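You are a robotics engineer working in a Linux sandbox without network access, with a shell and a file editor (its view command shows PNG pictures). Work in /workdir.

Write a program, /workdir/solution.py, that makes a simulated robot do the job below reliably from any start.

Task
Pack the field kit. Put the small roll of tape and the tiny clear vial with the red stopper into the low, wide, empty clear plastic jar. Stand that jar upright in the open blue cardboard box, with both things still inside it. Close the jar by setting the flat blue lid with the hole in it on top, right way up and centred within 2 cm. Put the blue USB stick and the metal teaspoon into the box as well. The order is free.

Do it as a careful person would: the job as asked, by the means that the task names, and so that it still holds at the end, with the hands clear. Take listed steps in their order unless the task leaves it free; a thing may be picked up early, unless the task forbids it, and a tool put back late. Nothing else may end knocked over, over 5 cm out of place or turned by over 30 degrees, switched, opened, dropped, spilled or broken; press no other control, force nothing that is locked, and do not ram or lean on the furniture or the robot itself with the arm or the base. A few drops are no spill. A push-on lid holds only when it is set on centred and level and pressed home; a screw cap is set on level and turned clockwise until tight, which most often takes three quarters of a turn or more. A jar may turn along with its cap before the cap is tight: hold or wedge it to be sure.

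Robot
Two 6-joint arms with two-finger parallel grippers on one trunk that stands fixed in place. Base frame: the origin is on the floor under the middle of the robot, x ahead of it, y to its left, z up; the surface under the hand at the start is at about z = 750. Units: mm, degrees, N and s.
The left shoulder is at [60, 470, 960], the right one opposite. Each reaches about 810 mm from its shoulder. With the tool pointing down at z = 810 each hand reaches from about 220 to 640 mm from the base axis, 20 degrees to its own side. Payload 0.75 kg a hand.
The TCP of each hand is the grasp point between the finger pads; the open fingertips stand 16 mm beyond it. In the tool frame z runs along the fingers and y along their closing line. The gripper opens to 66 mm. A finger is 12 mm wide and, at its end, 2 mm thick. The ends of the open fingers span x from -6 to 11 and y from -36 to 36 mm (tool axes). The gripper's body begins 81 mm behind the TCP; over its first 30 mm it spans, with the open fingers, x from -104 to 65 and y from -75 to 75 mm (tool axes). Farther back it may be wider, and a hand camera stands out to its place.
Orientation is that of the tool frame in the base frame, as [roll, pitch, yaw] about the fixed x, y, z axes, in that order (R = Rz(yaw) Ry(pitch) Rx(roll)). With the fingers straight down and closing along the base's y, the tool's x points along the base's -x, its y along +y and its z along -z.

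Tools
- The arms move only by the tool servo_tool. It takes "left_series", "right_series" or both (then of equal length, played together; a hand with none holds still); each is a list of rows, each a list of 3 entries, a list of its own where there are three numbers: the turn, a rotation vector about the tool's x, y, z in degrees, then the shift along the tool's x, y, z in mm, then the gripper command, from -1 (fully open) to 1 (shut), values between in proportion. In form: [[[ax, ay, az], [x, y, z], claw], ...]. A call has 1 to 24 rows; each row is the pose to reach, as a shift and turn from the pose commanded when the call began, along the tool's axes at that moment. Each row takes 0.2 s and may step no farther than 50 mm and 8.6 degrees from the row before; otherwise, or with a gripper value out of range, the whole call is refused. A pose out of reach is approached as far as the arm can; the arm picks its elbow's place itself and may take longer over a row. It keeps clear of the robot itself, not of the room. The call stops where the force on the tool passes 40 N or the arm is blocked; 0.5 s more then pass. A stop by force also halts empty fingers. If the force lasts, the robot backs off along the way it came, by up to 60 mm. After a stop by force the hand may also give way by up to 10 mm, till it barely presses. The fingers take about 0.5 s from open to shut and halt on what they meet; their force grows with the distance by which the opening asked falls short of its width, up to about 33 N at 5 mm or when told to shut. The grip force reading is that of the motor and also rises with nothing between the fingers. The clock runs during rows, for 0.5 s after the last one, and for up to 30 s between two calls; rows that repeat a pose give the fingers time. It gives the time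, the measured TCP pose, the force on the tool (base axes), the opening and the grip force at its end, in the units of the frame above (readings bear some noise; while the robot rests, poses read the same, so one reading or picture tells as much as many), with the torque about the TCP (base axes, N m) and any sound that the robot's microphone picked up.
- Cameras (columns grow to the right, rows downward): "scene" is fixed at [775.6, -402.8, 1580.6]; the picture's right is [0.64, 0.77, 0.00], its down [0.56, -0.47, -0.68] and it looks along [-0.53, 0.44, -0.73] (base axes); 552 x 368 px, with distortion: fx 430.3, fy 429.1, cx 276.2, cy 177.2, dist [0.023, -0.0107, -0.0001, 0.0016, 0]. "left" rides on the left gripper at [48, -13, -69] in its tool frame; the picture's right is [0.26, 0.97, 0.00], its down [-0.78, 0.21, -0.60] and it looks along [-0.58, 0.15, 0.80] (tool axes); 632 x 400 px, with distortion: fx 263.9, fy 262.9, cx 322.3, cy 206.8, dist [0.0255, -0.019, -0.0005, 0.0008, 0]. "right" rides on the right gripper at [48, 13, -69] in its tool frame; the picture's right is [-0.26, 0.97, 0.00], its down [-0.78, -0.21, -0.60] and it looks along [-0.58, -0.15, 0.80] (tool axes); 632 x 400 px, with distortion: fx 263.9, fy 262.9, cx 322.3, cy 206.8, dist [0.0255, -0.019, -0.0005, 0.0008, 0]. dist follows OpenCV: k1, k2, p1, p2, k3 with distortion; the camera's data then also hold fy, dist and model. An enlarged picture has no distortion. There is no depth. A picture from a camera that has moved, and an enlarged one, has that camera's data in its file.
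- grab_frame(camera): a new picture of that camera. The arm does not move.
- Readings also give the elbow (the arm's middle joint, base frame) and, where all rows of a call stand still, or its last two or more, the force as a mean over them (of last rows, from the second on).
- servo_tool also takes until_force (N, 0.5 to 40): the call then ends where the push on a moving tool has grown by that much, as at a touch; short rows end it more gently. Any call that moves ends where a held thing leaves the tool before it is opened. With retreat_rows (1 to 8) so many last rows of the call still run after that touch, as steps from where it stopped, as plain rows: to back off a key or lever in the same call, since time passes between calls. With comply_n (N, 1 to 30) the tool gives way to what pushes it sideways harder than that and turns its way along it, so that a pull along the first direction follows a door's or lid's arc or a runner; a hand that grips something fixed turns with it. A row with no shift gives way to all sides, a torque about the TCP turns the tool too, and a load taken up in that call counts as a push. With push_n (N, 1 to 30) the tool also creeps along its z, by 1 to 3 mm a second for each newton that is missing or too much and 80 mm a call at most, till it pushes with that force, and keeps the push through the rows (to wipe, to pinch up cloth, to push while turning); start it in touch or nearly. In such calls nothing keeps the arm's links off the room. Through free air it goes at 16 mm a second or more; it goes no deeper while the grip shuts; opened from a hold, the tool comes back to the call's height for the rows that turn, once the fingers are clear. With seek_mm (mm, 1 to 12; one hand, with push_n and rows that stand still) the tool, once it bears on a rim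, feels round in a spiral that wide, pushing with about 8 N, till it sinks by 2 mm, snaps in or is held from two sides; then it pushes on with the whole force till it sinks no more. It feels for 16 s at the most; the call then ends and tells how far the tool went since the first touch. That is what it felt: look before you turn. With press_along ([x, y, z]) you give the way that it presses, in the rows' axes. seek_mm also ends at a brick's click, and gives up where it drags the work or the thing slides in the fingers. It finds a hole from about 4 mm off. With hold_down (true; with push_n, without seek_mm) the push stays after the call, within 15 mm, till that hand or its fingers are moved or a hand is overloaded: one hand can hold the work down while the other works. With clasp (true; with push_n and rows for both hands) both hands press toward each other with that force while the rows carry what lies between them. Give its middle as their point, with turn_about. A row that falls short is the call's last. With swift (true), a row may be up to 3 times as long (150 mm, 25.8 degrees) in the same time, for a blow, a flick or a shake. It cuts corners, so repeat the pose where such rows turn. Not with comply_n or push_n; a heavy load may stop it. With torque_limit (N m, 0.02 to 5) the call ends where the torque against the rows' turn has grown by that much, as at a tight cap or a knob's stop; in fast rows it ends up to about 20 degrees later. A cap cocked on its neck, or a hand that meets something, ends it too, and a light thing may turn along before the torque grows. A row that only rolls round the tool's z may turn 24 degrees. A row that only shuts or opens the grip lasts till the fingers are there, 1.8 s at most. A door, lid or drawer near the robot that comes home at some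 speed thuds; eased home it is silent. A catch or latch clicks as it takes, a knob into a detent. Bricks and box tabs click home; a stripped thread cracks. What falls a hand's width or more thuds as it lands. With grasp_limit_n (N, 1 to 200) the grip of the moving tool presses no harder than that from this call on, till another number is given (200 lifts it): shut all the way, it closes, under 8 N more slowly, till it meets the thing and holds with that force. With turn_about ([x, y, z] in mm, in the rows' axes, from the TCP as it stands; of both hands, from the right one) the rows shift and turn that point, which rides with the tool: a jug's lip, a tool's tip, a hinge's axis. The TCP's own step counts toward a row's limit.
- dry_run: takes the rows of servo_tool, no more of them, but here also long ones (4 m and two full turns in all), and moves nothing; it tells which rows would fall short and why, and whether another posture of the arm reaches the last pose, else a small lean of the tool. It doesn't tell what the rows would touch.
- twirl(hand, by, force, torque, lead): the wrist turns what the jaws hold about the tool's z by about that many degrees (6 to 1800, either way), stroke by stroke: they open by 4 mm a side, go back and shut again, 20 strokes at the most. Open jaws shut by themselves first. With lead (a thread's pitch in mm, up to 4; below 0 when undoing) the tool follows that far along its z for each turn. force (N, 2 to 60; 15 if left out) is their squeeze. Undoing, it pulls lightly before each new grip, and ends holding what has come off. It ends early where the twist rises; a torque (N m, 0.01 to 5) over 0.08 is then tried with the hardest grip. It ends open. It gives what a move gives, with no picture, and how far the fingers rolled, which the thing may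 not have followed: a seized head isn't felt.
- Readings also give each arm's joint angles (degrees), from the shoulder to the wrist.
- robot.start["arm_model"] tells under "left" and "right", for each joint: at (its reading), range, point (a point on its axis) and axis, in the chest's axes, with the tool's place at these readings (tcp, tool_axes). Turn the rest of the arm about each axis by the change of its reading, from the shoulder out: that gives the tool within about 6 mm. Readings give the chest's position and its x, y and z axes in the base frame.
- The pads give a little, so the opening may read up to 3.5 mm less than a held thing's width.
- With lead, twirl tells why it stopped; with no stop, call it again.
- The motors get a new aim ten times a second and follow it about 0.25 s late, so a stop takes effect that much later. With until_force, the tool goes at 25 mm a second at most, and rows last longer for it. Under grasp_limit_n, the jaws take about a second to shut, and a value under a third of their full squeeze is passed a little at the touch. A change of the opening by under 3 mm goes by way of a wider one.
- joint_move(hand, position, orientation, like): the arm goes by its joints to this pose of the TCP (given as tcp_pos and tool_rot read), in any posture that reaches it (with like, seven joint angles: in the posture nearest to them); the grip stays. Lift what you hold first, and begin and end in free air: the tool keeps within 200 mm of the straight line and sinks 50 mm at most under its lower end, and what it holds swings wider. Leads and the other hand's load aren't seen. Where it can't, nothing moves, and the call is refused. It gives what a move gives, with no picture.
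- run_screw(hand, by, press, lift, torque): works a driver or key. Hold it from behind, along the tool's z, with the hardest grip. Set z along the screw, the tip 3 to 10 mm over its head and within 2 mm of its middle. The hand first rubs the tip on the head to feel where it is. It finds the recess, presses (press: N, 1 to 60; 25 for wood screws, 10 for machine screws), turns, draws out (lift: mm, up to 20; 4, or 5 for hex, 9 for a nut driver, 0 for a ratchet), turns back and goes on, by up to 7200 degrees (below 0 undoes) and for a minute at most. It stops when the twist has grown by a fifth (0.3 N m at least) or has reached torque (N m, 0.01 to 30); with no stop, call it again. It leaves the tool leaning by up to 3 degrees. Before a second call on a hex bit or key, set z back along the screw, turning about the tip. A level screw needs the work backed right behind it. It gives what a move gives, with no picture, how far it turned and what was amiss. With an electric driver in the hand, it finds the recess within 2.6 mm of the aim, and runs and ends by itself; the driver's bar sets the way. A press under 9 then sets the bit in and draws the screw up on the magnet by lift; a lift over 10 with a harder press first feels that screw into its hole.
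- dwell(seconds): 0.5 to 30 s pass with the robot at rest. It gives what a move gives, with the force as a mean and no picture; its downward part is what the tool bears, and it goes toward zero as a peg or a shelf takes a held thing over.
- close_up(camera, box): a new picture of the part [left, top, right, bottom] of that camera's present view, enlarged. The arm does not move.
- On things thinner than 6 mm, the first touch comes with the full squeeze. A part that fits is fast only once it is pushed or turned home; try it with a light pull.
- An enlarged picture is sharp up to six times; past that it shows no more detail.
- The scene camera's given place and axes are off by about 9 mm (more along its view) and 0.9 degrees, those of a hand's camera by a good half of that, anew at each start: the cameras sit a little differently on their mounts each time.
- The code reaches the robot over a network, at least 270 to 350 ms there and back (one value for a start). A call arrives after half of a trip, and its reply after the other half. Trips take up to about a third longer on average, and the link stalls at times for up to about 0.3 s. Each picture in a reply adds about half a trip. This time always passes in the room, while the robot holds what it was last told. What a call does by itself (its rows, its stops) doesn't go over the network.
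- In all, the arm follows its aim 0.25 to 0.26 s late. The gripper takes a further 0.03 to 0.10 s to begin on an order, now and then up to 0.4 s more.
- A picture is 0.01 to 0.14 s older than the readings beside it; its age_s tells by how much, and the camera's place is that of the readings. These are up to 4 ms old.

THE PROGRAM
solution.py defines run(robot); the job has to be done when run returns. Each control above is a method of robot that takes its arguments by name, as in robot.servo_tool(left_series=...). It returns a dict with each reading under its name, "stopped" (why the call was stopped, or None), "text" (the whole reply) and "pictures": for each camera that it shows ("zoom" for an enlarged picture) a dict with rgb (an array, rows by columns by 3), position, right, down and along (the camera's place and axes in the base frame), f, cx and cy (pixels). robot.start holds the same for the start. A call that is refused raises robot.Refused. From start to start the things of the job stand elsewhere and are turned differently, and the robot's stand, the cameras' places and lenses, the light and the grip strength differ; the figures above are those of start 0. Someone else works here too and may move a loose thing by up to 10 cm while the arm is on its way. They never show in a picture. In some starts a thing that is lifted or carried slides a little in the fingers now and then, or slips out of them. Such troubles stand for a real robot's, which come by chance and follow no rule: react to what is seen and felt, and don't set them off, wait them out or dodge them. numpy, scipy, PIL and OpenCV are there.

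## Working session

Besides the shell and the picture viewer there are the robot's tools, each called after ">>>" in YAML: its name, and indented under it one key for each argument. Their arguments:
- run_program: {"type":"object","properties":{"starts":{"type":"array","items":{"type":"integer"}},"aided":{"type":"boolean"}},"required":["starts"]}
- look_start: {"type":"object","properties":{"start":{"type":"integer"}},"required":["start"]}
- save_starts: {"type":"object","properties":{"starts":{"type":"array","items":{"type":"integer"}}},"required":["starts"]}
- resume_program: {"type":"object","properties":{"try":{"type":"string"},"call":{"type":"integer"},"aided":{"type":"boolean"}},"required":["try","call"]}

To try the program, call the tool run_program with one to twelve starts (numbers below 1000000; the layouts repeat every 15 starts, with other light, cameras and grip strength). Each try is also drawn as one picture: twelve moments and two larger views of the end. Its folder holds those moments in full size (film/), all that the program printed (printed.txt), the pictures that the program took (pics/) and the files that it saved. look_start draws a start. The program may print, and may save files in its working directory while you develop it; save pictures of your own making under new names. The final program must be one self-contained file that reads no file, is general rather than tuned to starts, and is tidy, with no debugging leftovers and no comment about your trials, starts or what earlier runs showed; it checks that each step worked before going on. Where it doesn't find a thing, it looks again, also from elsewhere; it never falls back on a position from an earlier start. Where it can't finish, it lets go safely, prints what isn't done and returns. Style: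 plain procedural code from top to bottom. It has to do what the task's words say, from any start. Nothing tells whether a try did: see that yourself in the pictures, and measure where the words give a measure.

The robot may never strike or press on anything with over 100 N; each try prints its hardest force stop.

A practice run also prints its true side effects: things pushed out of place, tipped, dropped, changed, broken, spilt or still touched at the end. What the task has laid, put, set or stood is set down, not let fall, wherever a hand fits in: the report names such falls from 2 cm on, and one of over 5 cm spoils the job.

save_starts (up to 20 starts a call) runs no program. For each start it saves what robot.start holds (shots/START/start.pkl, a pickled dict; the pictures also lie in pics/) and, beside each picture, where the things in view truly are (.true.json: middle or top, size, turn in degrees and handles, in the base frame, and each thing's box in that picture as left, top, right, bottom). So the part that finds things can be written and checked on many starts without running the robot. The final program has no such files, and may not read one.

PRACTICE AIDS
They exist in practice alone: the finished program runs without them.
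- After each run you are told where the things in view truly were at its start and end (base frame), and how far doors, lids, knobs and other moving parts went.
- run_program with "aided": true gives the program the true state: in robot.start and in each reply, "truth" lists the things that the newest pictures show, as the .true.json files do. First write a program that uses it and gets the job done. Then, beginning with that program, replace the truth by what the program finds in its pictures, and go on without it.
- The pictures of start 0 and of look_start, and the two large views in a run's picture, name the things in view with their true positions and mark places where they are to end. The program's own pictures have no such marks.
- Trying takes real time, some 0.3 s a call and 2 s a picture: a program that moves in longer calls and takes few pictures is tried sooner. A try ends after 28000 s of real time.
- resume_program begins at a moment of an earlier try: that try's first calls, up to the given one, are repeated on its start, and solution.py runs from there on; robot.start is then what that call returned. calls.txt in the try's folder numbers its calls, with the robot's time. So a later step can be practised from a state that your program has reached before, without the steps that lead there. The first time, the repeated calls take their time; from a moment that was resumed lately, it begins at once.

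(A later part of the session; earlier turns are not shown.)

```bash
cd /workdir; cat src/d_cal.py src/f_find.py
```

```text
# ---------------------------------------------------------------- calibration on the cloth

def cloth_levels(grey, seen):
    """The local brightness of the cloth's black and of its white, in a top view with 1 mm to the pixel."""
    patch = np.ones((25, 25), np.uint8)
    black = cv2.morphologyEx(np.where(seen, grey, 255).astype(np.float32), cv2.MORPH_OPEN, patch)
    return cv2.blur(black, (15, 15)), cv2.blur(cv2.morphologyEx(grey, cv2.MORPH_CLOSE, patch), (15, 15))


def cloth_triangles(rgb, seen, window):
    """The middles of the whole black triangles in a top view of the window."""
    grey = cv2.GaussianBlur(rgb.mean(2), (0, 0), 0.7)
    black, white = cloth_levels(grey, seen)
    dark = ((grey < 0.55 * black + 0.45 * white) | ~seen).astype(np.uint8)
    cores = cv2.erode(cv2.morphologyEx(dark, cv2.MORPH_OPEN, disc(7)), np.ones((3, 3), np.uint8))
    count, labels, stats, middles = cv2.connectedComponentsWithStats(cores, connectivity=4)
    coloured = cv2.blur(np.ptp(rgb, axis=2) / np.maximum(white, 20), (3, 3)) > 0.33
    foreign = cv2.dilate((coloured | ~seen).astype(np.uint8), np.ones((7, 7), np.uint8))
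    whole = np.bincount(labels.ravel(), foreign.ravel(), count) == 0
    whole &= (stats[:, 4] > 170) & (stats[:, 4] < 420) & (stats[:, 2:4].max(1) < 33) & (stats[:, 2:4].min(1) > 14)
    return middles[whole, ::-1] + [window[0], window[2]]


def triangles_under_hand(view):
    height = view["p"][2] - TABLE
    reach = min(450, 3 * height)
    window = (view["p"][0] - reach, view["p"][0] + reach, view["p"][1] - reach, view["p"][1] + reach)
    points = grid(window, TABLE)
    rgb, seen = sample([view], points)
    seen &= ((points - view["p"]) @ view["R"][:, 2]) ** 2 < 3 * height * view["K"][0, 0]
    return cloth_triangles(rgb * seen[..., None], seen, window)


def bend_onto(points, seed, tree):
    """Warps points onto the nearest ones of the tree by a homography that is grown outward from one seed."""
    origin = points[seed].copy()
    at = (points - origin) / 100
    spread = length(at) * 100
    for radius, gate in ((45, 10), (70, 8), (100, 7), (140, 6), (200, 5), (300, 4), (900, 3), (900, 2), (900, 1.5)):
        gap, nearest = tree.query(at * 100 + origin)
        weight = (spread < radius) * (gap < 1.5 * gate) / np.hypot(1, 3 * gap / gate)
        x, y, one, zero = at[:, 0], at[:, 1], np.ones(len(at)), np.zeros(len(at))
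        A = np.stack([np.stack([x, y, one, zero, zero, zero, -x * x, -x * y], 1),
                      np.stack([zero, zero, zero, x, y, one, -x * y, -y * y], 1)], 1) * weight[:, None, None]
        b = ((tree.data[nearest] - origin) / 100 - at) * weight[:, None]
        A = A.reshape(-1, 8)
        h = np.linalg.solve(A.T @ A + np.diag([1, 1, 0.1, 1, 1, 0.1, 4, 4]) * 0.02, A.T @ b.ravel())
        warped = np.c_[at, one] @ (np.eye(3) + np.append(h, 0).reshape(3, 3)).T
        at = warped[:, :2] / warped[:, 2:]
    return tree.query(at * 100 + origin)


def match_cloth(view):
    """Pairs the triangles in a hand's view with those of the map. The cloth's waves tell the right pairing."""
    points = triangles_under_hand(view)
    if len(points) < 15:
        return None
    p, R = scene_camera(scene["error"])
    tree = cKDTree(on_level(p, scene["triangles"] @ R.T, TABLE)[:, :2])
    mapped = tree.query(points)[0] < 22
    company = mapped * ((length(points[:, None] - points) < 70) & mapped).sum(1)
    seed = np.argmax(company / (1 + length(points - view["p"][:2]) / (view["p"][2] - TABLE)))
    trials = [bend_onto(points + tree.data[k] - points[seed], seed, tree)
              for k in tree.query_ball_point(points[seed], 65)]
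    scores = np.array([np.exp(-0.5 * (gap / 0.5) ** 2).sum() for gap, _ in trials] + [0, 0])
    if scores.max() < max(12, 1.35 * np.sort(scores)[-2]):
        return None
    gap, nearest = trials[np.argmax(scores)]
    good = gap < 1.2
    rays = (np.c_[points[good], np.full(good.sum(), TABLE)] - view["p"]) @ view["R"]
    return {"hand": view["camera"], "q": view["q"], "rays": rays, "scene_rays": scene["triangles"][nearest[good]]}


def fingertips_in_camera(hand, views):
    """Where the middle between the open fingertips lies in the camera's axes, from their outline in the views."""
    whites = [view["rgb"].mean(2) / np.percentile(view["rgb"].mean(2), 85) for view in views]
    backdrop = cv2.GaussianBlur(np.minimum(np.max(whites, 0), 0.8).astype(np.float32), (0, 0), 0.8)
    corners = np.array([[-3.8, 2], [-1.7, 16], [8, 16], [12.9, 2]])
    rim, outward = [], []
    for a, b in zip(corners, corners[1:]):
        normal = np.array([a[1] - b[1], 0, b[0] - a[0]]) / length(b - a)
        for x, z in np.linspace(a, b, 12)[1:-1]:
            rim += [[x, -33, z], [x, 33, z]]
            outward += [normal, normal]
    rim, outward = np.array(rim), np.array(outward)
    error, (p, R) = arms[hand]["error"], arms[hand]["mount"]
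    lens = dict(views[0], p=p + error[11:14], R=from_vector(error[14:17]) @ R)
    for step in (1.0, 0.25):
        shifts = np.stack(np.meshgrid(*[np.arange(-8, 9) * step] * 3), -1).reshape(-1, 1, 3)
        contrast = 0
        for sign in (1, -1):
            uv = project(lens, rim - shifts + sign * (0.3 + step) * outward).astype(np.float32)
            contrast = contrast + sign * cv2.remap(backdrop, uv[..., 0], uv[..., 1], cv2.INTER_LINEAR).mean(1)
        lens["p"] = lens["p"] + shifts[np.argmax(contrast), 0]
    return (TIP - lens["p"]) @ lens["R"] if contrast.max() > 0.2 else None


def split_errors(errors):
    return {"scene": errors[:6], "left": errors[6:23], "right": errors[23:]}


def cloth_misfit(errors, pair):
    """How far apart, on the table, a hand's camera and the scene camera put the same triangles."""
    p, R = hand_camera(pair["hand"], pair["q"], errors[pair["hand"]])
    scene_p, scene_R = scene_camera(errors["scene"])
    return (on_level(p, pair["rays"] @ R.T, TABLE) - on_level(scene_p, pair["scene_rays"] @ scene_R.T, TABLE))[:, :2]


def fit_calibration():
    """Fits the errors of both arms and all cameras to the paired triangles and the fingertips seen so far."""
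    usual = np.array([8, 8, 8, 0.7, 0.7, 0.7] + [1, 1, 1, 2.5, 2.5, 2.5, 1, 1, 1, 0.3, 0.3, 4, 4, 4, 0.3, 0.3, 0.3] * 2)

    def residuals(vector):
        errors = split_errors(vector)
        parts = [vector / usual / 3]
        for pair in scene["pairs"]:
            nearness = np.minimum(1, (pair["rays"][:, 2:] / 250) ** -2)
            parts.append((2 * nearness * cloth_misfit(errors, pair)).ravel())
        for hand, arm in arms.items():
            if arm["tips"] is not None:
                (p, R), error = arm["mount"], errors[hand]
                parts += [p + error[11:14] + from_vector(error[14:17]) @ R @ arm["tips"] - TIP] * 8
        return np.concatenate(parts)

    start = np.r_[scene["error"], arms["left"]["error"], arms["right"]["error"]]
    errors = split_errors(least_squares(residuals, start, loss="soft_l1", x_scale=usual, max_nfev=40).x)
    scene["error"], arms["left"]["error"], arms["right"]["error"] = errors["scene"], errors["left"], errors["right"]
    scene["view"]["p"], scene["view"]["R"] = scene_camera(scene["error"])
    misfits = [np.median(length(cloth_misfit(errors, pair))) for pair in scene["pairs"]]
    if misfits and max(misfits) > 2:
        del scene["pairs"][int(np.argmax(misfits))]
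        fit_calibration()


def map_cloth(robot):
    """Keeps the scene camera's rays to the cloth's triangles."""
    window = (130, 900, -750, 800)
    middles = cloth_triangles(*sample(scene_tiles(robot), grid(window, TABLE)), window)
    scene["triangles"] = (np.c_[middles, np.full(len(middles), TABLE)] - scene["p"]) @ scene["R"]


def calibrate(robot, hand):
    """Looks at the cloth from varied postures, and from spare ones too where few of the pictures can be paired."""
    postures = [(290, 330, 900, 0, 0), (280, 330, 860, 0, -70), (330, 220, 860, 0, 70), (330, 110, 880, 15, -20),
                (340, -10, 890, 25, 140), (460, 200, 880, 10, 155), (420, 260, 900, -15, -140),
                (330, 300, 930, -15, -30), (380, 120, 920, 5, -110), (300, 180, 930, 0, 20), (420, 330, 900, 0, -90)]
    views, paired = [], 0
    for x, y, z, lean, spin in postures:
        p = np.array([x, y * SIDE[hand], z], float)
        travel(robot, hand, p, pointing(bearing(p - shoulder(hand)), lean, spin * SIDE[hand]))
        views.append(photo(robot, hand))
        pair = match_cloth(views[-1])
        if pair:
            scene["pairs"].append(pair)
            paired += 1
        if paired >= 6 and len(views) >= 7:
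            break
    fit_calibration()
    arms[hand]["tips"] = fingertips_in_camera(hand, views)
    fit_calibration()
    return sum(pair["hand"] == hand for pair in scene["pairs"]) >= 3


# ---------------------------------------------------------------- finding things in the pictures

# Hue, its tolerance, and the least saturation.
COLOURS = {"box": (203, 9, 0.4), "lid": (222, 10, 0.4), "stick": (226, 13, 0.3), "tape": (188, 18, 0.22),
           "vial": (357, 16, 0.42), "mat": (172, 22, 0.15)}
CLOTH_STEPS = (0, 31), (29, 16), (29, -16)
SPOON_BOWL = 47.5, 8.5, 0, 14
SPOON_HANDLE = (3, (-50, 16, 0, 4.5)), (7, (-18, 16, 0, 3.5)), (10, (10, 12, 0, 2.5))  # height and outline of its parts


def whitened(view, masked=True):
    """A view with the cloth's white at one and with no value where the hand's own fingers are."""
    rgb = view["rgb"].astype(np.float32) / scene["casts"][view["camera"]]
    rgb /= np.percentile(rgb.mean(2), 92)
    if masked and view["camera"] != "scene":
        p, R = true_tool(view["camera"], view["q"], arms[view["camera"]]["error"])
        points = hand_points(view["width"])
        for side in (1, -1):
            rays = (p + points[(points[:, 1] * side >= 0) & (points[:, 2] > -54)] @ R.T - view["p"]) @ view["R"]
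            uv = (rays / np.maximum(rays[:, 2:], 5)) @ view["K"][:2].T
            cv2.fillConvexPoly(rgb, cv2.convexHull(uv.astype(np.int32)), [np.nan] * 3)
    return dict(view, rgb=rgb)


def colour_cast(picture):
    pixels = picture["rgb"].reshape(-1, 3).astype(np.float32)
    white = np.median(pixels[pixels.min(1) > np.percentile(pixels.min(1), 85)], 0)
    return white / white.mean()


def top_view(views, window, z):
    rgb, seen = sample(views, grid(window, z))
    seen &= ~np.isnan(rgb[..., 0])
    return np.nan_to_num(rgb) * seen[..., None], seen


def colour_map(views, window, levels, name):
    """From 0 to 1, how far all levels show a thing's colour; no value where one of them is hidden."""
    hue, tolerance, least = COLOURS[name]
    layers = []
    for z in levels:
        rgb, seen = top_view(views, window, z)
        h, s, v = cv2.split(cv2.cvtColor(cv2.GaussianBlur(rgb, (0, 0), 0.6), cv2.COLOR_RGB2HSV))
        likeness = np.clip(2 - np.abs(wrap(h - hue)) / tolerance, 0, 1) * np.clip((s * v / (v + 0.03) / least - 0.6) * 2, 0, 1)
        layers.append(np.where(seen, likeness, np.nan))
    return np.min(layers, 0)


def edge_map(views, window, z):
    """Edges as complex numbers: their clearness, at twice the angle of their normal."""
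    rgb, seen = top_view(views, window, z)
    tone = cv2.GaussianBlur(np.log(rgb + 0.15), (0, 0), 0.5)
    tone = 3 * tone - 2 * tone.mean(2, keepdims=True)
    slope = cv2.Sobel(tone, cv2.CV_32F, 0, 1, scale=0.125) + 1j * cv2.Sobel(tone, cv2.CV_32F, 1, 0, scale=0.125)
    square, energy = (slope ** 2).mean(2), (np.abs(slope) ** 2).mean(2)
    scale = 0.75 * cv2.GaussianBlur(energy, (0, 0), 0.7) + 0.25 * cv2.GaussianBlur(energy, (0, 0), 2.5) + 0.015 ** 2
    square = cv2.GaussianBlur(square.real, (0, 0), 0.7) + 1j * cv2.GaussianBlur(square.imag, (0, 0), 0.7)
    return np.where(cv2.erode(seen.astype(np.uint8), disc(5)), square / scale, np.nan)


def tone_map(views, window, z):
    """Brightness as a share of the white nearby."""
    rgb, seen = top_view(views, window, z)
    grey = cv2.GaussianBlur(rgb.mean(2), (0, 0), 0.6)
    white = cv2.blur(cv2.morphologyEx(grey, cv2.MORPH_CLOSE, np.ones((35, 35), np.uint8)), (15, 15))
    return np.where(cv2.erode(seen.astype(np.uint8), disc(5)), grey / np.maximum(white, 0.3), np.nan)


def oddness_map(tone):
    """From 0 to 1, where the tone is unlike that one step of the cloth's pattern away, on most sides."""
    low, high = cv2.erode(np.nan_to_num(tone, nan=9), disc(5)), cv2.dilate(np.nan_to_num(tone), disc(5))
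    low, high = (np.pad(np.where(np.isnan(tone), np.nan, bound), 32, constant_values=np.nan) for bound in (low, high))
    rows, columns = tone.shape
    parts = [np.s_[32 + way * x:32 + way * x + rows, 32 + way * y:32 + way * y + columns]
             for x, y in CLOTH_STEPS for way in (1, -1)]
    odd = np.sort([np.maximum(tone - high[part], low[part] - tone) for part in parts], 0)
    return np.clip((np.where(np.isnan(odd[4]), odd[1], odd[2]) - 0.04) * 8, 0, 1)


def foreign_map(views, window, z):
    """One where there is neither the cloth nor the white floor of the box."""
    rgb, seen = top_view(views, window, z)
    rgb = cv2.blur(rgb, (3, 3))
    plain = np.ptp(rgb, axis=2) < 0.04 + 0.25 * rgb.max(2)
    near_white = cv2.dilate(cv2.erode((plain & (rgb.min(2) > 0.35)).astype(np.uint8), disc(5)), disc(29))
    return np.where(seen, 1.0 - near_white * plain, np.nan)


def outline(middle, half_length, half_width, radius):
    """Points along a rounded rectangle, as complex numbers, and their outward normals."""
    points, normals = [], []
    for k in range(4):
        way, (reach, half) = 1j ** k, (half_width, half_length) if k % 2 else (half_length, half_width)
        along = np.arange(-half + 1, half, 2)
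        count = int(radius) if half_length < 10 or half_width else 0
        arc = np.exp(0.5j * np.pi * (np.arange(count) + 0.5) / max(count, 1))
        points += [way * (reach + radius + 1j * along), way * (reach + 1j * half + radius * arc)]
        normals += [np.full(len(along), way), way * arc]
    return middle + np.concatenate(points), np.concatenate(normals)


def edge_cue(edges, shape, weight):
    points, normals = outline(*shape)
    return edges, points, weight * normals ** 2 / len(points)


def area_cue(likeness, shape, inward, outward, weight):
    """Likeness is wanted at these distances inside of the outline, and not wanted at those outside."""
    points, normals = outline(*shape)
    offsets = np.array([-d for d in inward] + list(outward))
    shares = np.array([1 / len(inward)] * len(inward) + [-1 / max(len(outward), 1)] * len(outward))
    return likeness, (points + offsets[:, None] * normals).ravel(), np.repeat(weight * shares / len(points), len(points))


def cues(name, views, window, floor):
    """Two groups of marks that together tell a thing standing on the level floor: maps, points and weights."""
    def edges(height):
        return edge_map(views, window, floor + height)

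    def colour(*heights):
        return colour_map(views, window, floor + np.array(heights), name)

    if name == "box":
        return [[edge_cue(edges(52), (0, 99, 59, 0), 1)], [area_cue(colour(2, 50), (0, 100, 60, 0), [1], [2, 5], 1)]]
    if name == "jar":
        blue = area_cue(colour_map(views, window, [floor + 50], "lid"), (0, 0, 0, 35.5), [5], [], -0.7)
        rim = edges(50)
        return [[edge_cue(rim, (0, 0, 0, 35.5), 1), blue],
                [edge_cue(rim, (0, 0, 0, 35.5), 0.4), edge_cue(edges(2), (0, 0, 0, 33), 0.8)]]
    if name == "lid":
        blue = colour(2, 6)
        return [[edge_cue(edges(6), (0, 0, 0, 37.5), 0.5), edge_cue(edges(15), (0, 0, 0, 15), 0.5)],
                [area_cue(blue, (0, 0, 0, 38), [1, 2], [1, 3], 0.7), area_cue(blue, (0, 0, 0, 28), [0], [-24], 0.3)]]
    if name == "tape":
        top, shape = edges(18), (0, 0, 0, 21.5)
        blue = area_cue(colour_map(views, window, [floor + 18], "lid"), shape, [-3], [], -0.4)
        return [[edge_cue(top, shape, 0.8), area_cue(colour(17), shape, [2, 4.5, 7], [], 0.3), blue],
                [edge_cue(top, (0, 0, 0, 12.5), 0.8), area_cue(colour(2, 17), shape, [2], [2, 5], 0.3)]]
    if name == "stick":
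        top, body = edges(7), (-6, 20, 6, 3)
        return [[area_cue(colour(3, 8), body, [1, 2.5], [1.5, 4], 1)],
                [edge_cue(top, body, 0.6), edge_cue(top, (23, 6, 6, 0), 0.4)]]
    if name == "vial":
        return [[area_cue(colour(4.5), (21, 1, 1.5, 3), [1, 2.5], [3, 6], 1)], [edge_cue(edges(4.5), (-4, 17, 0, 4), 1)]]
    shape, tone = SPOON_BOWL, tone_map(views, window, floor + 10)
    grey, foreign = np.clip(np.minimum(tone - 0.2, 0.85 - tone) * 8, 0, 1), foreign_map(views, window, floor + 7)
    bowl = [edge_cue(edges(10), shape, 0.7), area_cue(oddness_map(tone), shape, [2, 6], [6], 0.4),
            area_cue(grey, shape, [2, 5, 8], [6], 0.5), area_cue(foreign, shape, [3, -5], [], -0.5)]
    handle = [area_cue(foreign, (-22, 44, 0, 3.5), [2, -8], [], -0.6)]
    for height, shape in SPOON_HANDLE:
        odd = oddness_map(tone_map(views, window, floor + height))
        handle += [edge_cue(edges(height), shape, 0.25), area_cue(odd, shape, [2], [5], 0.25)]
    return [bowl, handle]


def resting_height(name, tilt):
    """How high above the floor a thing's own origin is when it rests tilted about its y axis."""
    corners = [[middle + way * (half + radius), 0, z] for middle, half, _, radius, height in SHAPES[name]
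               for way in (1, -1) for z in (0, height)]
    return -(corners @ turn(1, tilt)[2]).min()


def askew_cues(name, views, window, level, tilt):
    """The two groups of marks for a tilted thing. Each mark is read at its own height, as a mean over the views."""
    @functools.cache
    def layer_map(colour, z):
        stack = np.array([colour_map([view], window, [z], colour) if colour else edge_map([view], window, z)
                          for view in views])
        return np.nansum(stack, 0) / np.maximum(np.isfinite(stack).sum(0), 1.5)

    def layered(colour, points, heights, weights):
        x, _, z = turn(1, tilt) @ np.broadcast_arrays(points.real, points.imag, heights)
        layers = 3 * np.round((level + z) / 3)
        return [(layer_map(colour, layer), (x + 1j * points.imag)[layers == layer], weights[layers == layer])
                for layer in set(layers)]

    def edges(shape, height, weight):
        points, normals = outline(*shape)
        normals = normals.real + 1j * normals.imag * np.cos(np.radians(tilt))
        return layered(None, points, height, weight * normals ** 2 / np.sum(np.abs(normals) ** 2))

    def area(colour, shape, height, inward, outward, weight):
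        _, points, weights = area_cue(None, shape, inward, outward, weight)
        return layered(colour, points, height, weights)

    if name == "jar":
        heights, sides = (v.ravel() for v in np.meshgrid(np.arange(3, 49, 2), [1j, -1j]))
        walls = layered(None, sides * (34 + heights / 25), heights, 0.3 * sides ** 2 / len(sides))
        blue = area("box", (0, 0, 0, 35), 25, [5], [], -0.5)
        return [edges((0, 0, 0, 35.5), 50, 0.7) + walls + blue, edges((0, 0, 0, 34), 1, 0.7) + walls]
    if name == "lid":
        return [edges((0, 0, 0, 37.5), 4, 0.6) + edges((0, 0, 0, 15), 15, 0.4),
                area(name, (0, 0, 0, 38), 5, [3, 14], [5], 1)]
    if name == "tape":
        shape = 0, 0, 0, 21.5
        return [edges(shape, 18, 0.5) + edges(shape, 0, 0.5), area(name, shape, 9, [3], [8], 1)]
    if name == "stick":
        body = -6, 20, 6, 3
        return [edges(body, 6, 0.6) + edges((23, 6, 6, 0), 6, 0.4), area(name, body, 5, [2], [4], 1)]
    if name == "vial":
        return [edges((-4, 17, 0, 4), 4.5, 1), area(name, (21, 1, 1.5, 3), 4.5, [2], [5], 1)]
    return [edges(SPOON_BOWL, 10, 1.2) + area("box", SPOON_BOWL, 10, [2], [], -0.5),
            sum((edges(shape, z, 0.4) + area("box", shape, z, [2], [], -0.2) for z, shape in SPOON_HANDLE), [])]


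def turned(points, weights, spin):
    """Marks turned by a complex number. The weights of edges turn along, by twice the angle."""
    return points * spin, weights * spin ** 2 if np.iscomplexobj(weights) else weights


def both(scores):
    return np.sqrt(np.maximum(scores[0], 0) * np.maximum(scores[1], 0))


def rough_score(planes, points, weights):
    """The score of one set of marks at every place of a map with 2 mm to the pixel."""
    size = int(np.abs(points).max() / 2) + 1
    kernel, cells = np.zeros((2 * size + 1, 2 * size + 1), complex), np.round(points / 2) + size * (1 + 1j)
    np.add.at(kernel, (cells.real.astype(int), cells.imag.astype(int)), weights)
    return sum(cv2.filter2D(planes[..., k], -1, part, borderType=cv2.BORDER_CONSTANT)
               for k, part in enumerate((kernel.real, kernel.imag)) if part.any())


def rough_matches(groups, yaws, reach):
    """The best few poses within reach of the maps' middle, on a grid of 2 mm: place, as a complex number, and turn."""
    groups = [[(cv2.GaussianBlur(np.nan_to_num(planes), (0, 0), 0.8)[::2, ::2], points, weights)
               for planes, points, weights in group] for group in groups]
    best = best_yaw = 0
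    for yaw in yaws:
        spin = np.exp(1j * np.radians(yaw))
        score = both([sum(rough_score(planes, *turned(points, weights, spin)) for planes, points, weights in group)
                      for group in groups])
        best, best_yaw = np.maximum(best, score), np.where(score > best, yaw, best_yaw)
    best *= 2 * length(np.moveaxis(np.indices(best.shape), 0, -1) - np.array(best.shape) / 2) < reach
    rows, columns = np.nonzero((best == cv2.dilate(best, disc(7))) & (best > 0))
    order = np.argsort(-best[rows, columns])[:8]
    return [(2 * (rows[k] + 1j * columns[k]), best_yaw[rows[k], columns[k]]) for k in order]


def fine_score(group, places, yaws):
    """The score of a group of marks at each pose, and the share of the marks that is in view."""
    total, in_view = 0, []
    for planes, points, weights in group:
        points, weights = turned(points, weights, np.exp(1j * np.radians(yaws))[:, None])
        at = (places[:, None] + points).astype(np.complex64)
        values = cv2.remap(planes, at.imag, at.real, cv2.INTER_LINEAR, borderValue=[np.nan] * 2) @ [1, 1j]
        total = total + np.nansum((values * np.conj(weights)).real, 1)
        in_view.append(1 - np.isnan(values).mean(1))
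    return total, np.mean(in_view, 0)


def fine_match(groups, place, yaw, yaw_step):
    moves = np.stack(np.meshgrid(*[[0, -1, 1]] * 3), -1).reshape(-1, 3)
    for step in (1.5, 1, 1, 0.5, 0.5, 0.25):
        places, yaws = place + step * (moves[:, 0] + 1j * moves[:, 1]), yaw + step * yaw_step / 3 * moves[:, 2]
        scores, in_view = np.swapaxes([fine_score(group, places, yaws) for group in groups], 0, 1)
        k = np.argmax(both(scores))
        place, yaw = places[k], yaws[k]
    return both(scores / np.maximum(in_view, 0.6) ** 0.7)[k], place, yaw


def matches(name, views, window, floor, reach=np.inf, tilt=0):
    """The poses at which a thing best fits the views within a window, the best one first."""
    level = floor + resting_height(name, tilt)
    marks = askew_cues(name, views, window, level, tilt) if tilt else cues(name, views, window, floor)
    groups = [[(np.dstack([image.real, image.imag]).astype(np.float32), points, weights)
               for image, points, weights in group] for group in marks]
    yaw_step = {"box": 3, "spoon": 5, "stick": 10, "vial": 8}.get(name, 12 if tilt else 360)
    found = []
    for place, yaw in rough_matches(groups, np.arange(0, 180 if name == "box" else 360, yaw_step), reach):
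        score, place, yaw = fine_match(groups, place, yaw, yaw_step % 360)
        at = np.array([window[0] + place.real, window[2] + place.imag, level])
        found.append({"score": score, "at": at, "yaw": yaw, "tilt": tilt})
    return sorted(found, key=lambda match: -match["score"])
```

```bash
cd /workdir; cat src/g_plan.py src/h_look.py
```

```text
# ---------------------------------------------------------------- choosing grips and places

def hand_points(opening):
    """Points on the outside of the fingers and of the gripper's body, in the tool frame."""
    points = [[x, y, -81] for x in (-104, -60, -20, 25, 65) for y in (-75, -25, 25, 75)]
    points += [[50, y, -55] for y in (-20, 20)]
    for back in (0, 7, 14, 21, 28, 35, 42, 50, 60, 75):
        thick = min(27, 2 + 0.45 * back + min(2, back / 5))
        section = (-1.7 - 0.15 * back, 0), (8 + 0.33 * back, 0), (-1.7 - 0.45 * back, thick), (8 + 0.2 * back, thick)
        points += [[x, side * (opening / 2 + y), 16 - back] for x, y in section for side in (1, -1)]
    return np.array(points)


def in_frame_of(thing, points):
    return (points - thing["at"]) @ turn(2, thing["yaw"])


def outside_by(part, local):
    """How far points, given in a thing's frame, lie outside of the outline of one of its parts."""
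    x, y = np.abs(local[..., 0] - part[0]) - part[1], np.abs(local[..., 1]) - part[2]
    return np.hypot(np.maximum(x, 0), np.maximum(y, 0)) + np.minimum(np.maximum(x, y), 0) - part[3]


def containers_around(point):
    return [name for name in WALL
            if name in things and outside_by(SHAPES[name][0], in_frame_of(things[name], point)) < 0]


def clearance(points, obstacles, hollow, radius=0.0):
    """The gap between each point and the obstacles. Hollow ones are taken from within."""
    gap = np.full(points.shape[:-1], 99.0)
    for name, thing in obstacles.items():
        local = in_frame_of(thing, points)
        for part in SHAPES[name]:
            aside = -outside_by(part, local) - WALL[name] if name in hollow else outside_by(part, local)
            gap = np.minimum(gap, corner_gap(aside - radius, local[..., 2] - part[4]))
    return gap


def tightness(gap):
    return np.maximum(10 - gap, 0) ** 2 / 4


def footprint(name, ats, yaws):
    """Discs that cover a thing's underside at these poses: their middles and their radii."""
    discs = np.array([[x, 0, 0, radius] for middle, half, _, radius, _ in SHAPES[name]
                      for x in np.linspace(middle - half, middle + half, int(half / 4) + 1)])
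    return ats[:, None] + discs[:, :3] @ np.swapaxes(turn(2, yaws), 1, 2), discs[:, 3]


def neighbours(name, point):
    return {other: thing for other, thing in things.items() if other != name and length(thing["at"] - point) < 260}


def is_round(name):
    return SHAPES[name][0][1] == 0


def present_poses(name):
    """The poses that describe a thing where it lies, any turn for an upright round one, with a cost of nought."""
    thing = things[name]
    yaws = thing["yaw"] + np.arange(0, 360, 10 if is_round(name) and not thing["tilt"] else 360)
    return np.tile(thing["at"], (len(yaws), 1)), yaws, np.zeros(len(yaws))


def goal_poses(name):
    """Poses in which a thing may be let go, with a cost for each."""
    home = things[HOME[name]]
    if name == "lid":
        xs, ys, floor, drops = [0], [0], 49, [0]
    elif HOME[name] == "jar":
        xs = ys = range(-10, 11, 4)
        floor, drops = (26, [0]) if name == "vial" and is_home("tape") else (6, [0, 4, 8])
    else:
        xs, ys, floor, drops = range(-68, 69, 8), range(-36, 37, 6), 2, [0] if name == "jar" else [0, 14]
    x, y, drop, yaws = (v.ravel() for v in np.meshgrid(xs, ys, drops, home["yaw"] + np.arange(0, 360, 12)))
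    ats = home["at"] + np.c_[x, y, floor + drop] @ turn(2, home["yaw"]).T
    cost = drop * 0.7
    if name != "lid":
        middles, radii = footprint(name, ats, yaws)
        obstacles = {"jar": home} if HOME[name] == "jar" else neighbours(name, home["at"])
        if HOME[name] == "box" and name != "jar" and not is_home("jar"):
            places, _, costs = goal_poses("jar")
            obstacles["jar"] = {"at": places[np.argmin(costs)], "yaw": 0.0}
        cost = cost + tightness(clearance(middles, obstacles, [HOME[name]], radii).min(1))
    if name == "jar":
        reach = length(ats - shoulder("left"))
        cost = cost + (136 - np.abs(x) * 2 - np.abs(y)) / 2 + (reach - reach.min()) / 10
    if name == "vial" and is_home("tape"):
        # It lies across the roll with its stopper beyond the edge, for the least push would pry that off.
        local = np.einsum("ni,nij->nj", ats - things["tape"]["at"], turn(2, yaws))
        cost = cost + 2 * np.abs(local[:, 0] - 7) + np.abs(local[:, 1]) / 2
    good = cost < cost.min() + 20
    return ats[good], yaws[good], cost[good]


def relay_poses(name):
    """Free poses on the table that both arms reach, with a cost for each."""
    x, y, yaws = (v.ravel() for v in np.meshgrid(range(260, 420, 15), range(-120, 121, 15), range(0, 360, 30)))
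    ats = np.c_[x, y, np.full(len(x), TABLE)]
    middles, radii = footprint(name, ats, yaws)
    cost = tightness(clearance(middles, neighbours(name, ats.mean(0)), [], radii + 20).min(1))
    cost += np.maximum(length(ats - shoulder("left")), length(ats - shoulder("right"))) / 4
    good = cost < cost.min() + 10
    return ats[good], yaws[good], cost[good] - cost.min()


def grips(name):
    """Tool poses in a thing's frame, either way round and leaning about the closing line, with a cost for each.

    At a higher cost, a long thing may be taken with the tool tipped sideways, and the spoon nearer its bowl.
    """
    point, depth = GRIPS[name][:2]
    shifts, tips = (0, 15) if name == "spoon" else (0,), (0,) if is_round(name) else (0, 12, -12)
    for lean, heading, shift, tip in itertools.product(range(-40, 41, 5), (0, 180), shifts, tips):
        R = turn(0, tip) @ pointing(heading, lean)
        end = np.add(point, [shift, 0, 0]) + R[:, 2] * (depth - 4.9 * abs(R[2, 0]) - abs(tip) / 8) / -R[2, 2]
        yield (end - R @ TIP, R), lean ** 2 / (60 if lean > 0 else 100) + shift + 2 * abs(tip)


def tilted(grip, tilt):
    return turn(1, tilt) @ grip[0], turn(1, tilt) @ grip[1]


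def holding(grip, at, yaw):
    """The tool pose for a thing that is at a pose and in a grip."""
    return at + turn(2, yaw) @ grip[0], turn(2, yaw) @ grip[1]


def carrying(grip, at, yaw):
    """The tool pose for the same, with the thing lifted clear of all others."""
    return holding(grip, at * [1, 1, 0] + CARRY * UP, yaw)


def best_poses(name, hand, grip, poses, opening):
    """The few of a thing's poses (cost, place, turn) in which a hand best holds it with a grip."""
    ats, yaws, cost = poses
    ps, Rs = holding(grip, ats, yaws)
    q = joints_for(hand, ps, Rs)
    fine = within_reach(hand, q, opening) & within_reach(hand, joints_for(hand, *carrying(grip, ats, yaws)), opening)
    hull = hand_points(opening)
    q, site = q[fine], ats.mean(0)
    points = ps[fine, None] + hull @ np.swapaxes(Rs[fine], 1, 2)
    over_table = points[..., 2] - TABLE + 10 + 0.4 * hull[:, 2]  # the gripper's body also keeps above low clutter
    gap = np.minimum(clearance(points, neighbours(name, site), containers_around(site)), over_table).min(1)
    strain = np.maximum(0, [50 - q[:, 2], 30 - q[:, 4], np.abs(q[:, 3]) - 50, np.abs(q[:, 5]) - 150]) ** 2 / 40
    strain[0] += np.maximum(0, 40 - q[:, 2]) ** 2 / 4
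    cost = cost[fine] + tightness(gap) + strain.sum(0) + np.abs(q[:, 5] - arms[hand]["q"][5]) / 100
    return [(cost[k], ats[fine][k], yaws[fine][k]) for k in np.argsort(cost)[:6] if cost[k] < 150]


def can_go(hand, q, p, R, opening):
    return within_reach(hand, straight_path(hand, q, p, R, 35), opening).all()


def plan(name, goals):
    """The cheapest way to take a thing to one of the goal poses: cost, hand, grip and the thing's turn. Or None."""
    poses, tilt, (_, _, width, opening) = present_poses(name), things[name]["tilt"], GRIPS[name]
    spins = range(0, 360, 20 if tilt and is_round(name) else 360)
    options = [(cost, holding(grip, 0, spin)) for grip, cost in grips(name) for spin in spins]
    picks = [(cost, hand, grip, starts) for hand in SIDE for cost, grip in options
             if (starts := best_poses(name, hand, tilted(grip, tilt), poses, opening))]
    best = None
    for cost, hand, grip, starts in sorted(picks, key=lambda pick: pick[0] + pick[3][0][0]):
        if best and cost + starts[0][0] + goals[2].min() > best[0]:
            break
        for start, end in itertools.product(starts, best_poses(name, hand, grip, goals, width + 4)):
            total, q = cost + start[0] + end[0], joints_for(hand, *carrying(tilted(grip, tilt), *start[1:]))
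            if (best is None or total < best[0]) and can_go(hand, q, *carrying(grip, *end[1:]), width):
                best = total, hand, grip, start[2]
    return best


def is_home(name):
    if name not in things or things[name]["tilt"] or HOME[name] not in containers_around(things[name]["at"]):
        return False
    offset = things[name]["at"] - things[HOME[name]]["at"]
    return name != "lid" or length(offset[:2]) < 10 and offset[2] > 40


def is_packed(name):
    return name in set_by_hand and is_home(name)


# ---------------------------------------------------------------- keeping track of the things

LEAST_SCORE = {"box": 0.5, "jar": 0.47, "tape": 0.58, "lid": 0.6, "stick": 0.55, "vial": 0.62, "spoon": 0.52}
TILTS = {"jar": (20, 35, 50, 65, 88), "tape": (45, 90), "lid": range(15, 85, 10), "stick": (-50, -25, 25, 50),
         "vial": (-50, -25, 25, 50), "spoon": (-45, -35, -25, 25, 35, 45)}


def square(point, half):
    return point[0] - half, point[0] + half, point[1] - half, point[1] + half


def extent(name):
    return max(abs(part[0]) + np.hypot(*part[1:3]) + part[3] for part in SHAPES[name])


def floors(name, views, point):
    """The levels on which a thing may stand at a point: in or on the jar, in the box, on the mat or on the cloth."""
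    inside = containers_around(point) if name != "box" else []
    if "jar" in inside and HOME[name] == "jar":
        return things["jar"]["at"][2] + np.array({"lid": [45, 49], "tape": [4, 12], "vial": [4, 13, 22]}[name])
    if "box" in inside:
        return [TABLE + 2]
    mat = np.nan_to_num(colour_map(views, square(point, 40), [TABLE], "mat"))
    return [TABLE + 3 * (name != "box" and mat.mean() > 0.35)]


def best_of(found):
    return max((match for match in found if match), key=lambda match: match["score"], default=None)


def is_sure(name, match):
    return match is not None and match["score"] > LEAST_SCORE[name] + 0.1


def sighted(name, views, point, reach, levels=None):
    """The best match of a thing within reach of a point, or None. Within a short reach a weaker one will do."""
    window = square(point, reach + 35 + extent(name))
    levels = floors(name, views, point) if levels is None else levels
    return best_of(match for floor in levels for match in matches(name, views, window, floor, reach)
                   if match["score"] > LEAST_SCORE[name] - 0.15 * (reach < 10))


def times_refuted(name, match):
    return sum(other == name and length(at - match["at"]) < 20 for other, at in refuted)


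def sighted_anywhere(name, views, window):
    """The best match of a thing in a window, with less trust in places that have been refuted. Or None."""
    rough = [match["at"] for match in matches(name, views, window, TABLE + 1) if match["at"][0] > 180][:3]
    found = [sighted(name, views, point, 15) for point in rough]
    if HOME.get(name) == "jar" and "jar" in things:
        found.append(sighted(name, views, things["jar"]["at"], 30))
    for match in filter(None, found):
        match["score"] -= 0.15 * times_refuted(name, match)
    return best_of(match for match in found if match and match["score"] > LEAST_SCORE[name] - 0.2)


def record(name, match):
    """Keeps a thing's new pose. What lies in a box that has been moved has gone with it."""
    if name == "box" and name in things:
        box = things["box"]
        swing = wrap(2 * (match["yaw"] - box["yaw"])) / 2
        if length(match["at"] - box["at"]) < 5 and abs(swing) < 3:
            return
        for other, thing in things.items():
            if other != "box" and "box" in containers_around(thing["at"]):
                thing.update(at=match["at"] + turn(2, swing) @ (thing["at"] - box["at"]), yaw=thing["yaw"] + swing)
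    things.setdefault(name, {}).update(at=match["at"], yaw=match["yaw"], tilt=match["tilt"])


def forget(name):
    if name in things:
        refuted.append((name, things.pop(name)["at"]))


def park(robot, hand):
    if length(where(hand)[0] - parking_pose(hand)[0]) > 60:
        travel(robot, hand, *parking_pose(hand))


def survey(robot, names):
    """Looks for things all over the table with the scene camera, the arms out of its way."""
    for hand in SIDE:
        park(robot, hand)
    views = [whitened(view) for view in scene_tiles(robot)]
    return {name: sighted_anywhere(name, views, WORK_AREA + np.array([-30, 0, 0, 0])) for name in names}


def can_reach(hand, p, R):
    return within_reach(hand, joints_for(hand, p, R))


def viewpoint(point, R, distance):
    """Where the TCP goes for a point to show between the fingers, at a distance or farther, clear of all things."""
    p = point - R @ [-25, 0, distance]
    return p + R[:, 2] * max(0, CLEAR - (p + R @ TIP)[2]) / R[2, 2]


def views_of(robot, point, distance, spins):
    """Yields one view of a point after another, each with the wrist spun differently, from a hand that reaches."""
    for spin in spins:
        for lean in (0, 15, -15, 30, 45):
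            poses = {hand: pointing(bearing(point - shoulder(hand)), lean, spin * SIDE[hand]) for hand in SIDE}
            hands = [hand for hand, R in poses.items() if can_reach(hand, viewpoint(point, R, distance), R)]
            if hands:
                hand = min(hands, key=lambda hand: length(point - shoulder(hand)))
                make_way(robot, hand)
                travel(robot, hand, viewpoint(point, poses[hand], distance), poses[hand])
                yield [whitened(photo(robot, hand))]
                break


def make_way(robot, hand):
    park(robot, "left" if hand == "right" else "right")


def last_places(name):
    return [at for other, at in refuted if other == name][-1:]


def search(robot, name):
    """Looks for a thing with the scene camera, then with the hands from all over the table, till a match is sure."""
    best = survey(robot, [name])[name]
    points = last_places(name) + [thing["at"] for thing in (best, things.get("box")) if thing]
    points += [np.array([x, y, TABLE]) for y in (350, 175, 0, -175, -350) for x in (280, 440, 600)]
    for spin, point in itertools.product((0, 100), points):
        if is_sure(name, best) or best and spin:
            break
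        for views in views_of(robot, point, 130, [spin]):
            best = best_of([best, sighted_anywhere(name, views, square(point, 200))])
    if best:
        record(name, best)
    else:
        lost.add(name)
    return best is not None


def search_askew(robot, name):
    """Looks from three sides at a fallen thing. Keeps its pose if it leans, lies on its side or is on the box's walls."""
    seen = things.get(name) or survey(robot, [name])[name]
    point = seen["at"] if name in things or is_sure(name, seen) else last_places(name)[0]
    rests = [(TABLE + 1, tilt) for tilt in (1, *TILTS[name])] + [(TABLE + SHAPES["box"][0][4], 4)]
    for reach in (130, 12):
        views = sum(views_of(robot, point, 130, [0, 100, -100]), [])
        window = square(point, reach + 20 + extent(name))
        best = best_of(match for floor, tilt in rests if views
                       for match in matches(name, views, window, floor, reach, tilt))
        if best is None or best["score"] < 0.6 * LEAST_SCORE[name]:
            return
        if best["tilt"] == 1:
            fallen.discard(name)
            return
        point, tilt = best["at"], best["tilt"]
        rests = [(point[2] - resting_height(name, tilt), tilt + change) for change in (-5, -2.5, 0, 2.5, 5)]
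    if best["score"] - 0.04 * times_refuted(name, best) > 0.75 * LEAST_SCORE[name]:
        record(name, best)


def look_around(robot, hand, name):
    """Measures a thing anew with a hand's camera, from other sides too if need be. If it isn't seen it is forgotten."""
    point = things[name]["at"]
    for views in itertools.chain([[whitened(photo(robot, hand))]], views_of(robot, point, 110, [90, -90, 0])):
        if HOME[name] == "jar" and name != "lid" and is_home(name):
            record("jar", sighted("jar", views, things["jar"]["at"], 20) or things["jar"])
        if match := sighted(name, views, point, 30):
            record(name, match)
            return True
    forget(name)
    return False


def check_box(robot):
    """Follows the box with the scene camera. False if it isn't seen."""
    height, width = scene["view"]["rgb"].shape[:2]
    half = np.array([width, height]) / 5
    middle = np.clip(project(scene["view"], things["box"]["at"] + 25 * UP), half, [width, height] - half)
    match = sighted("box", [whitened(enlarged(robot, "scene", np.r_[middle - half, middle + half]))], things["box"]["at"], 130)
    if match:
        record("box", match)
    return match is not None
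```

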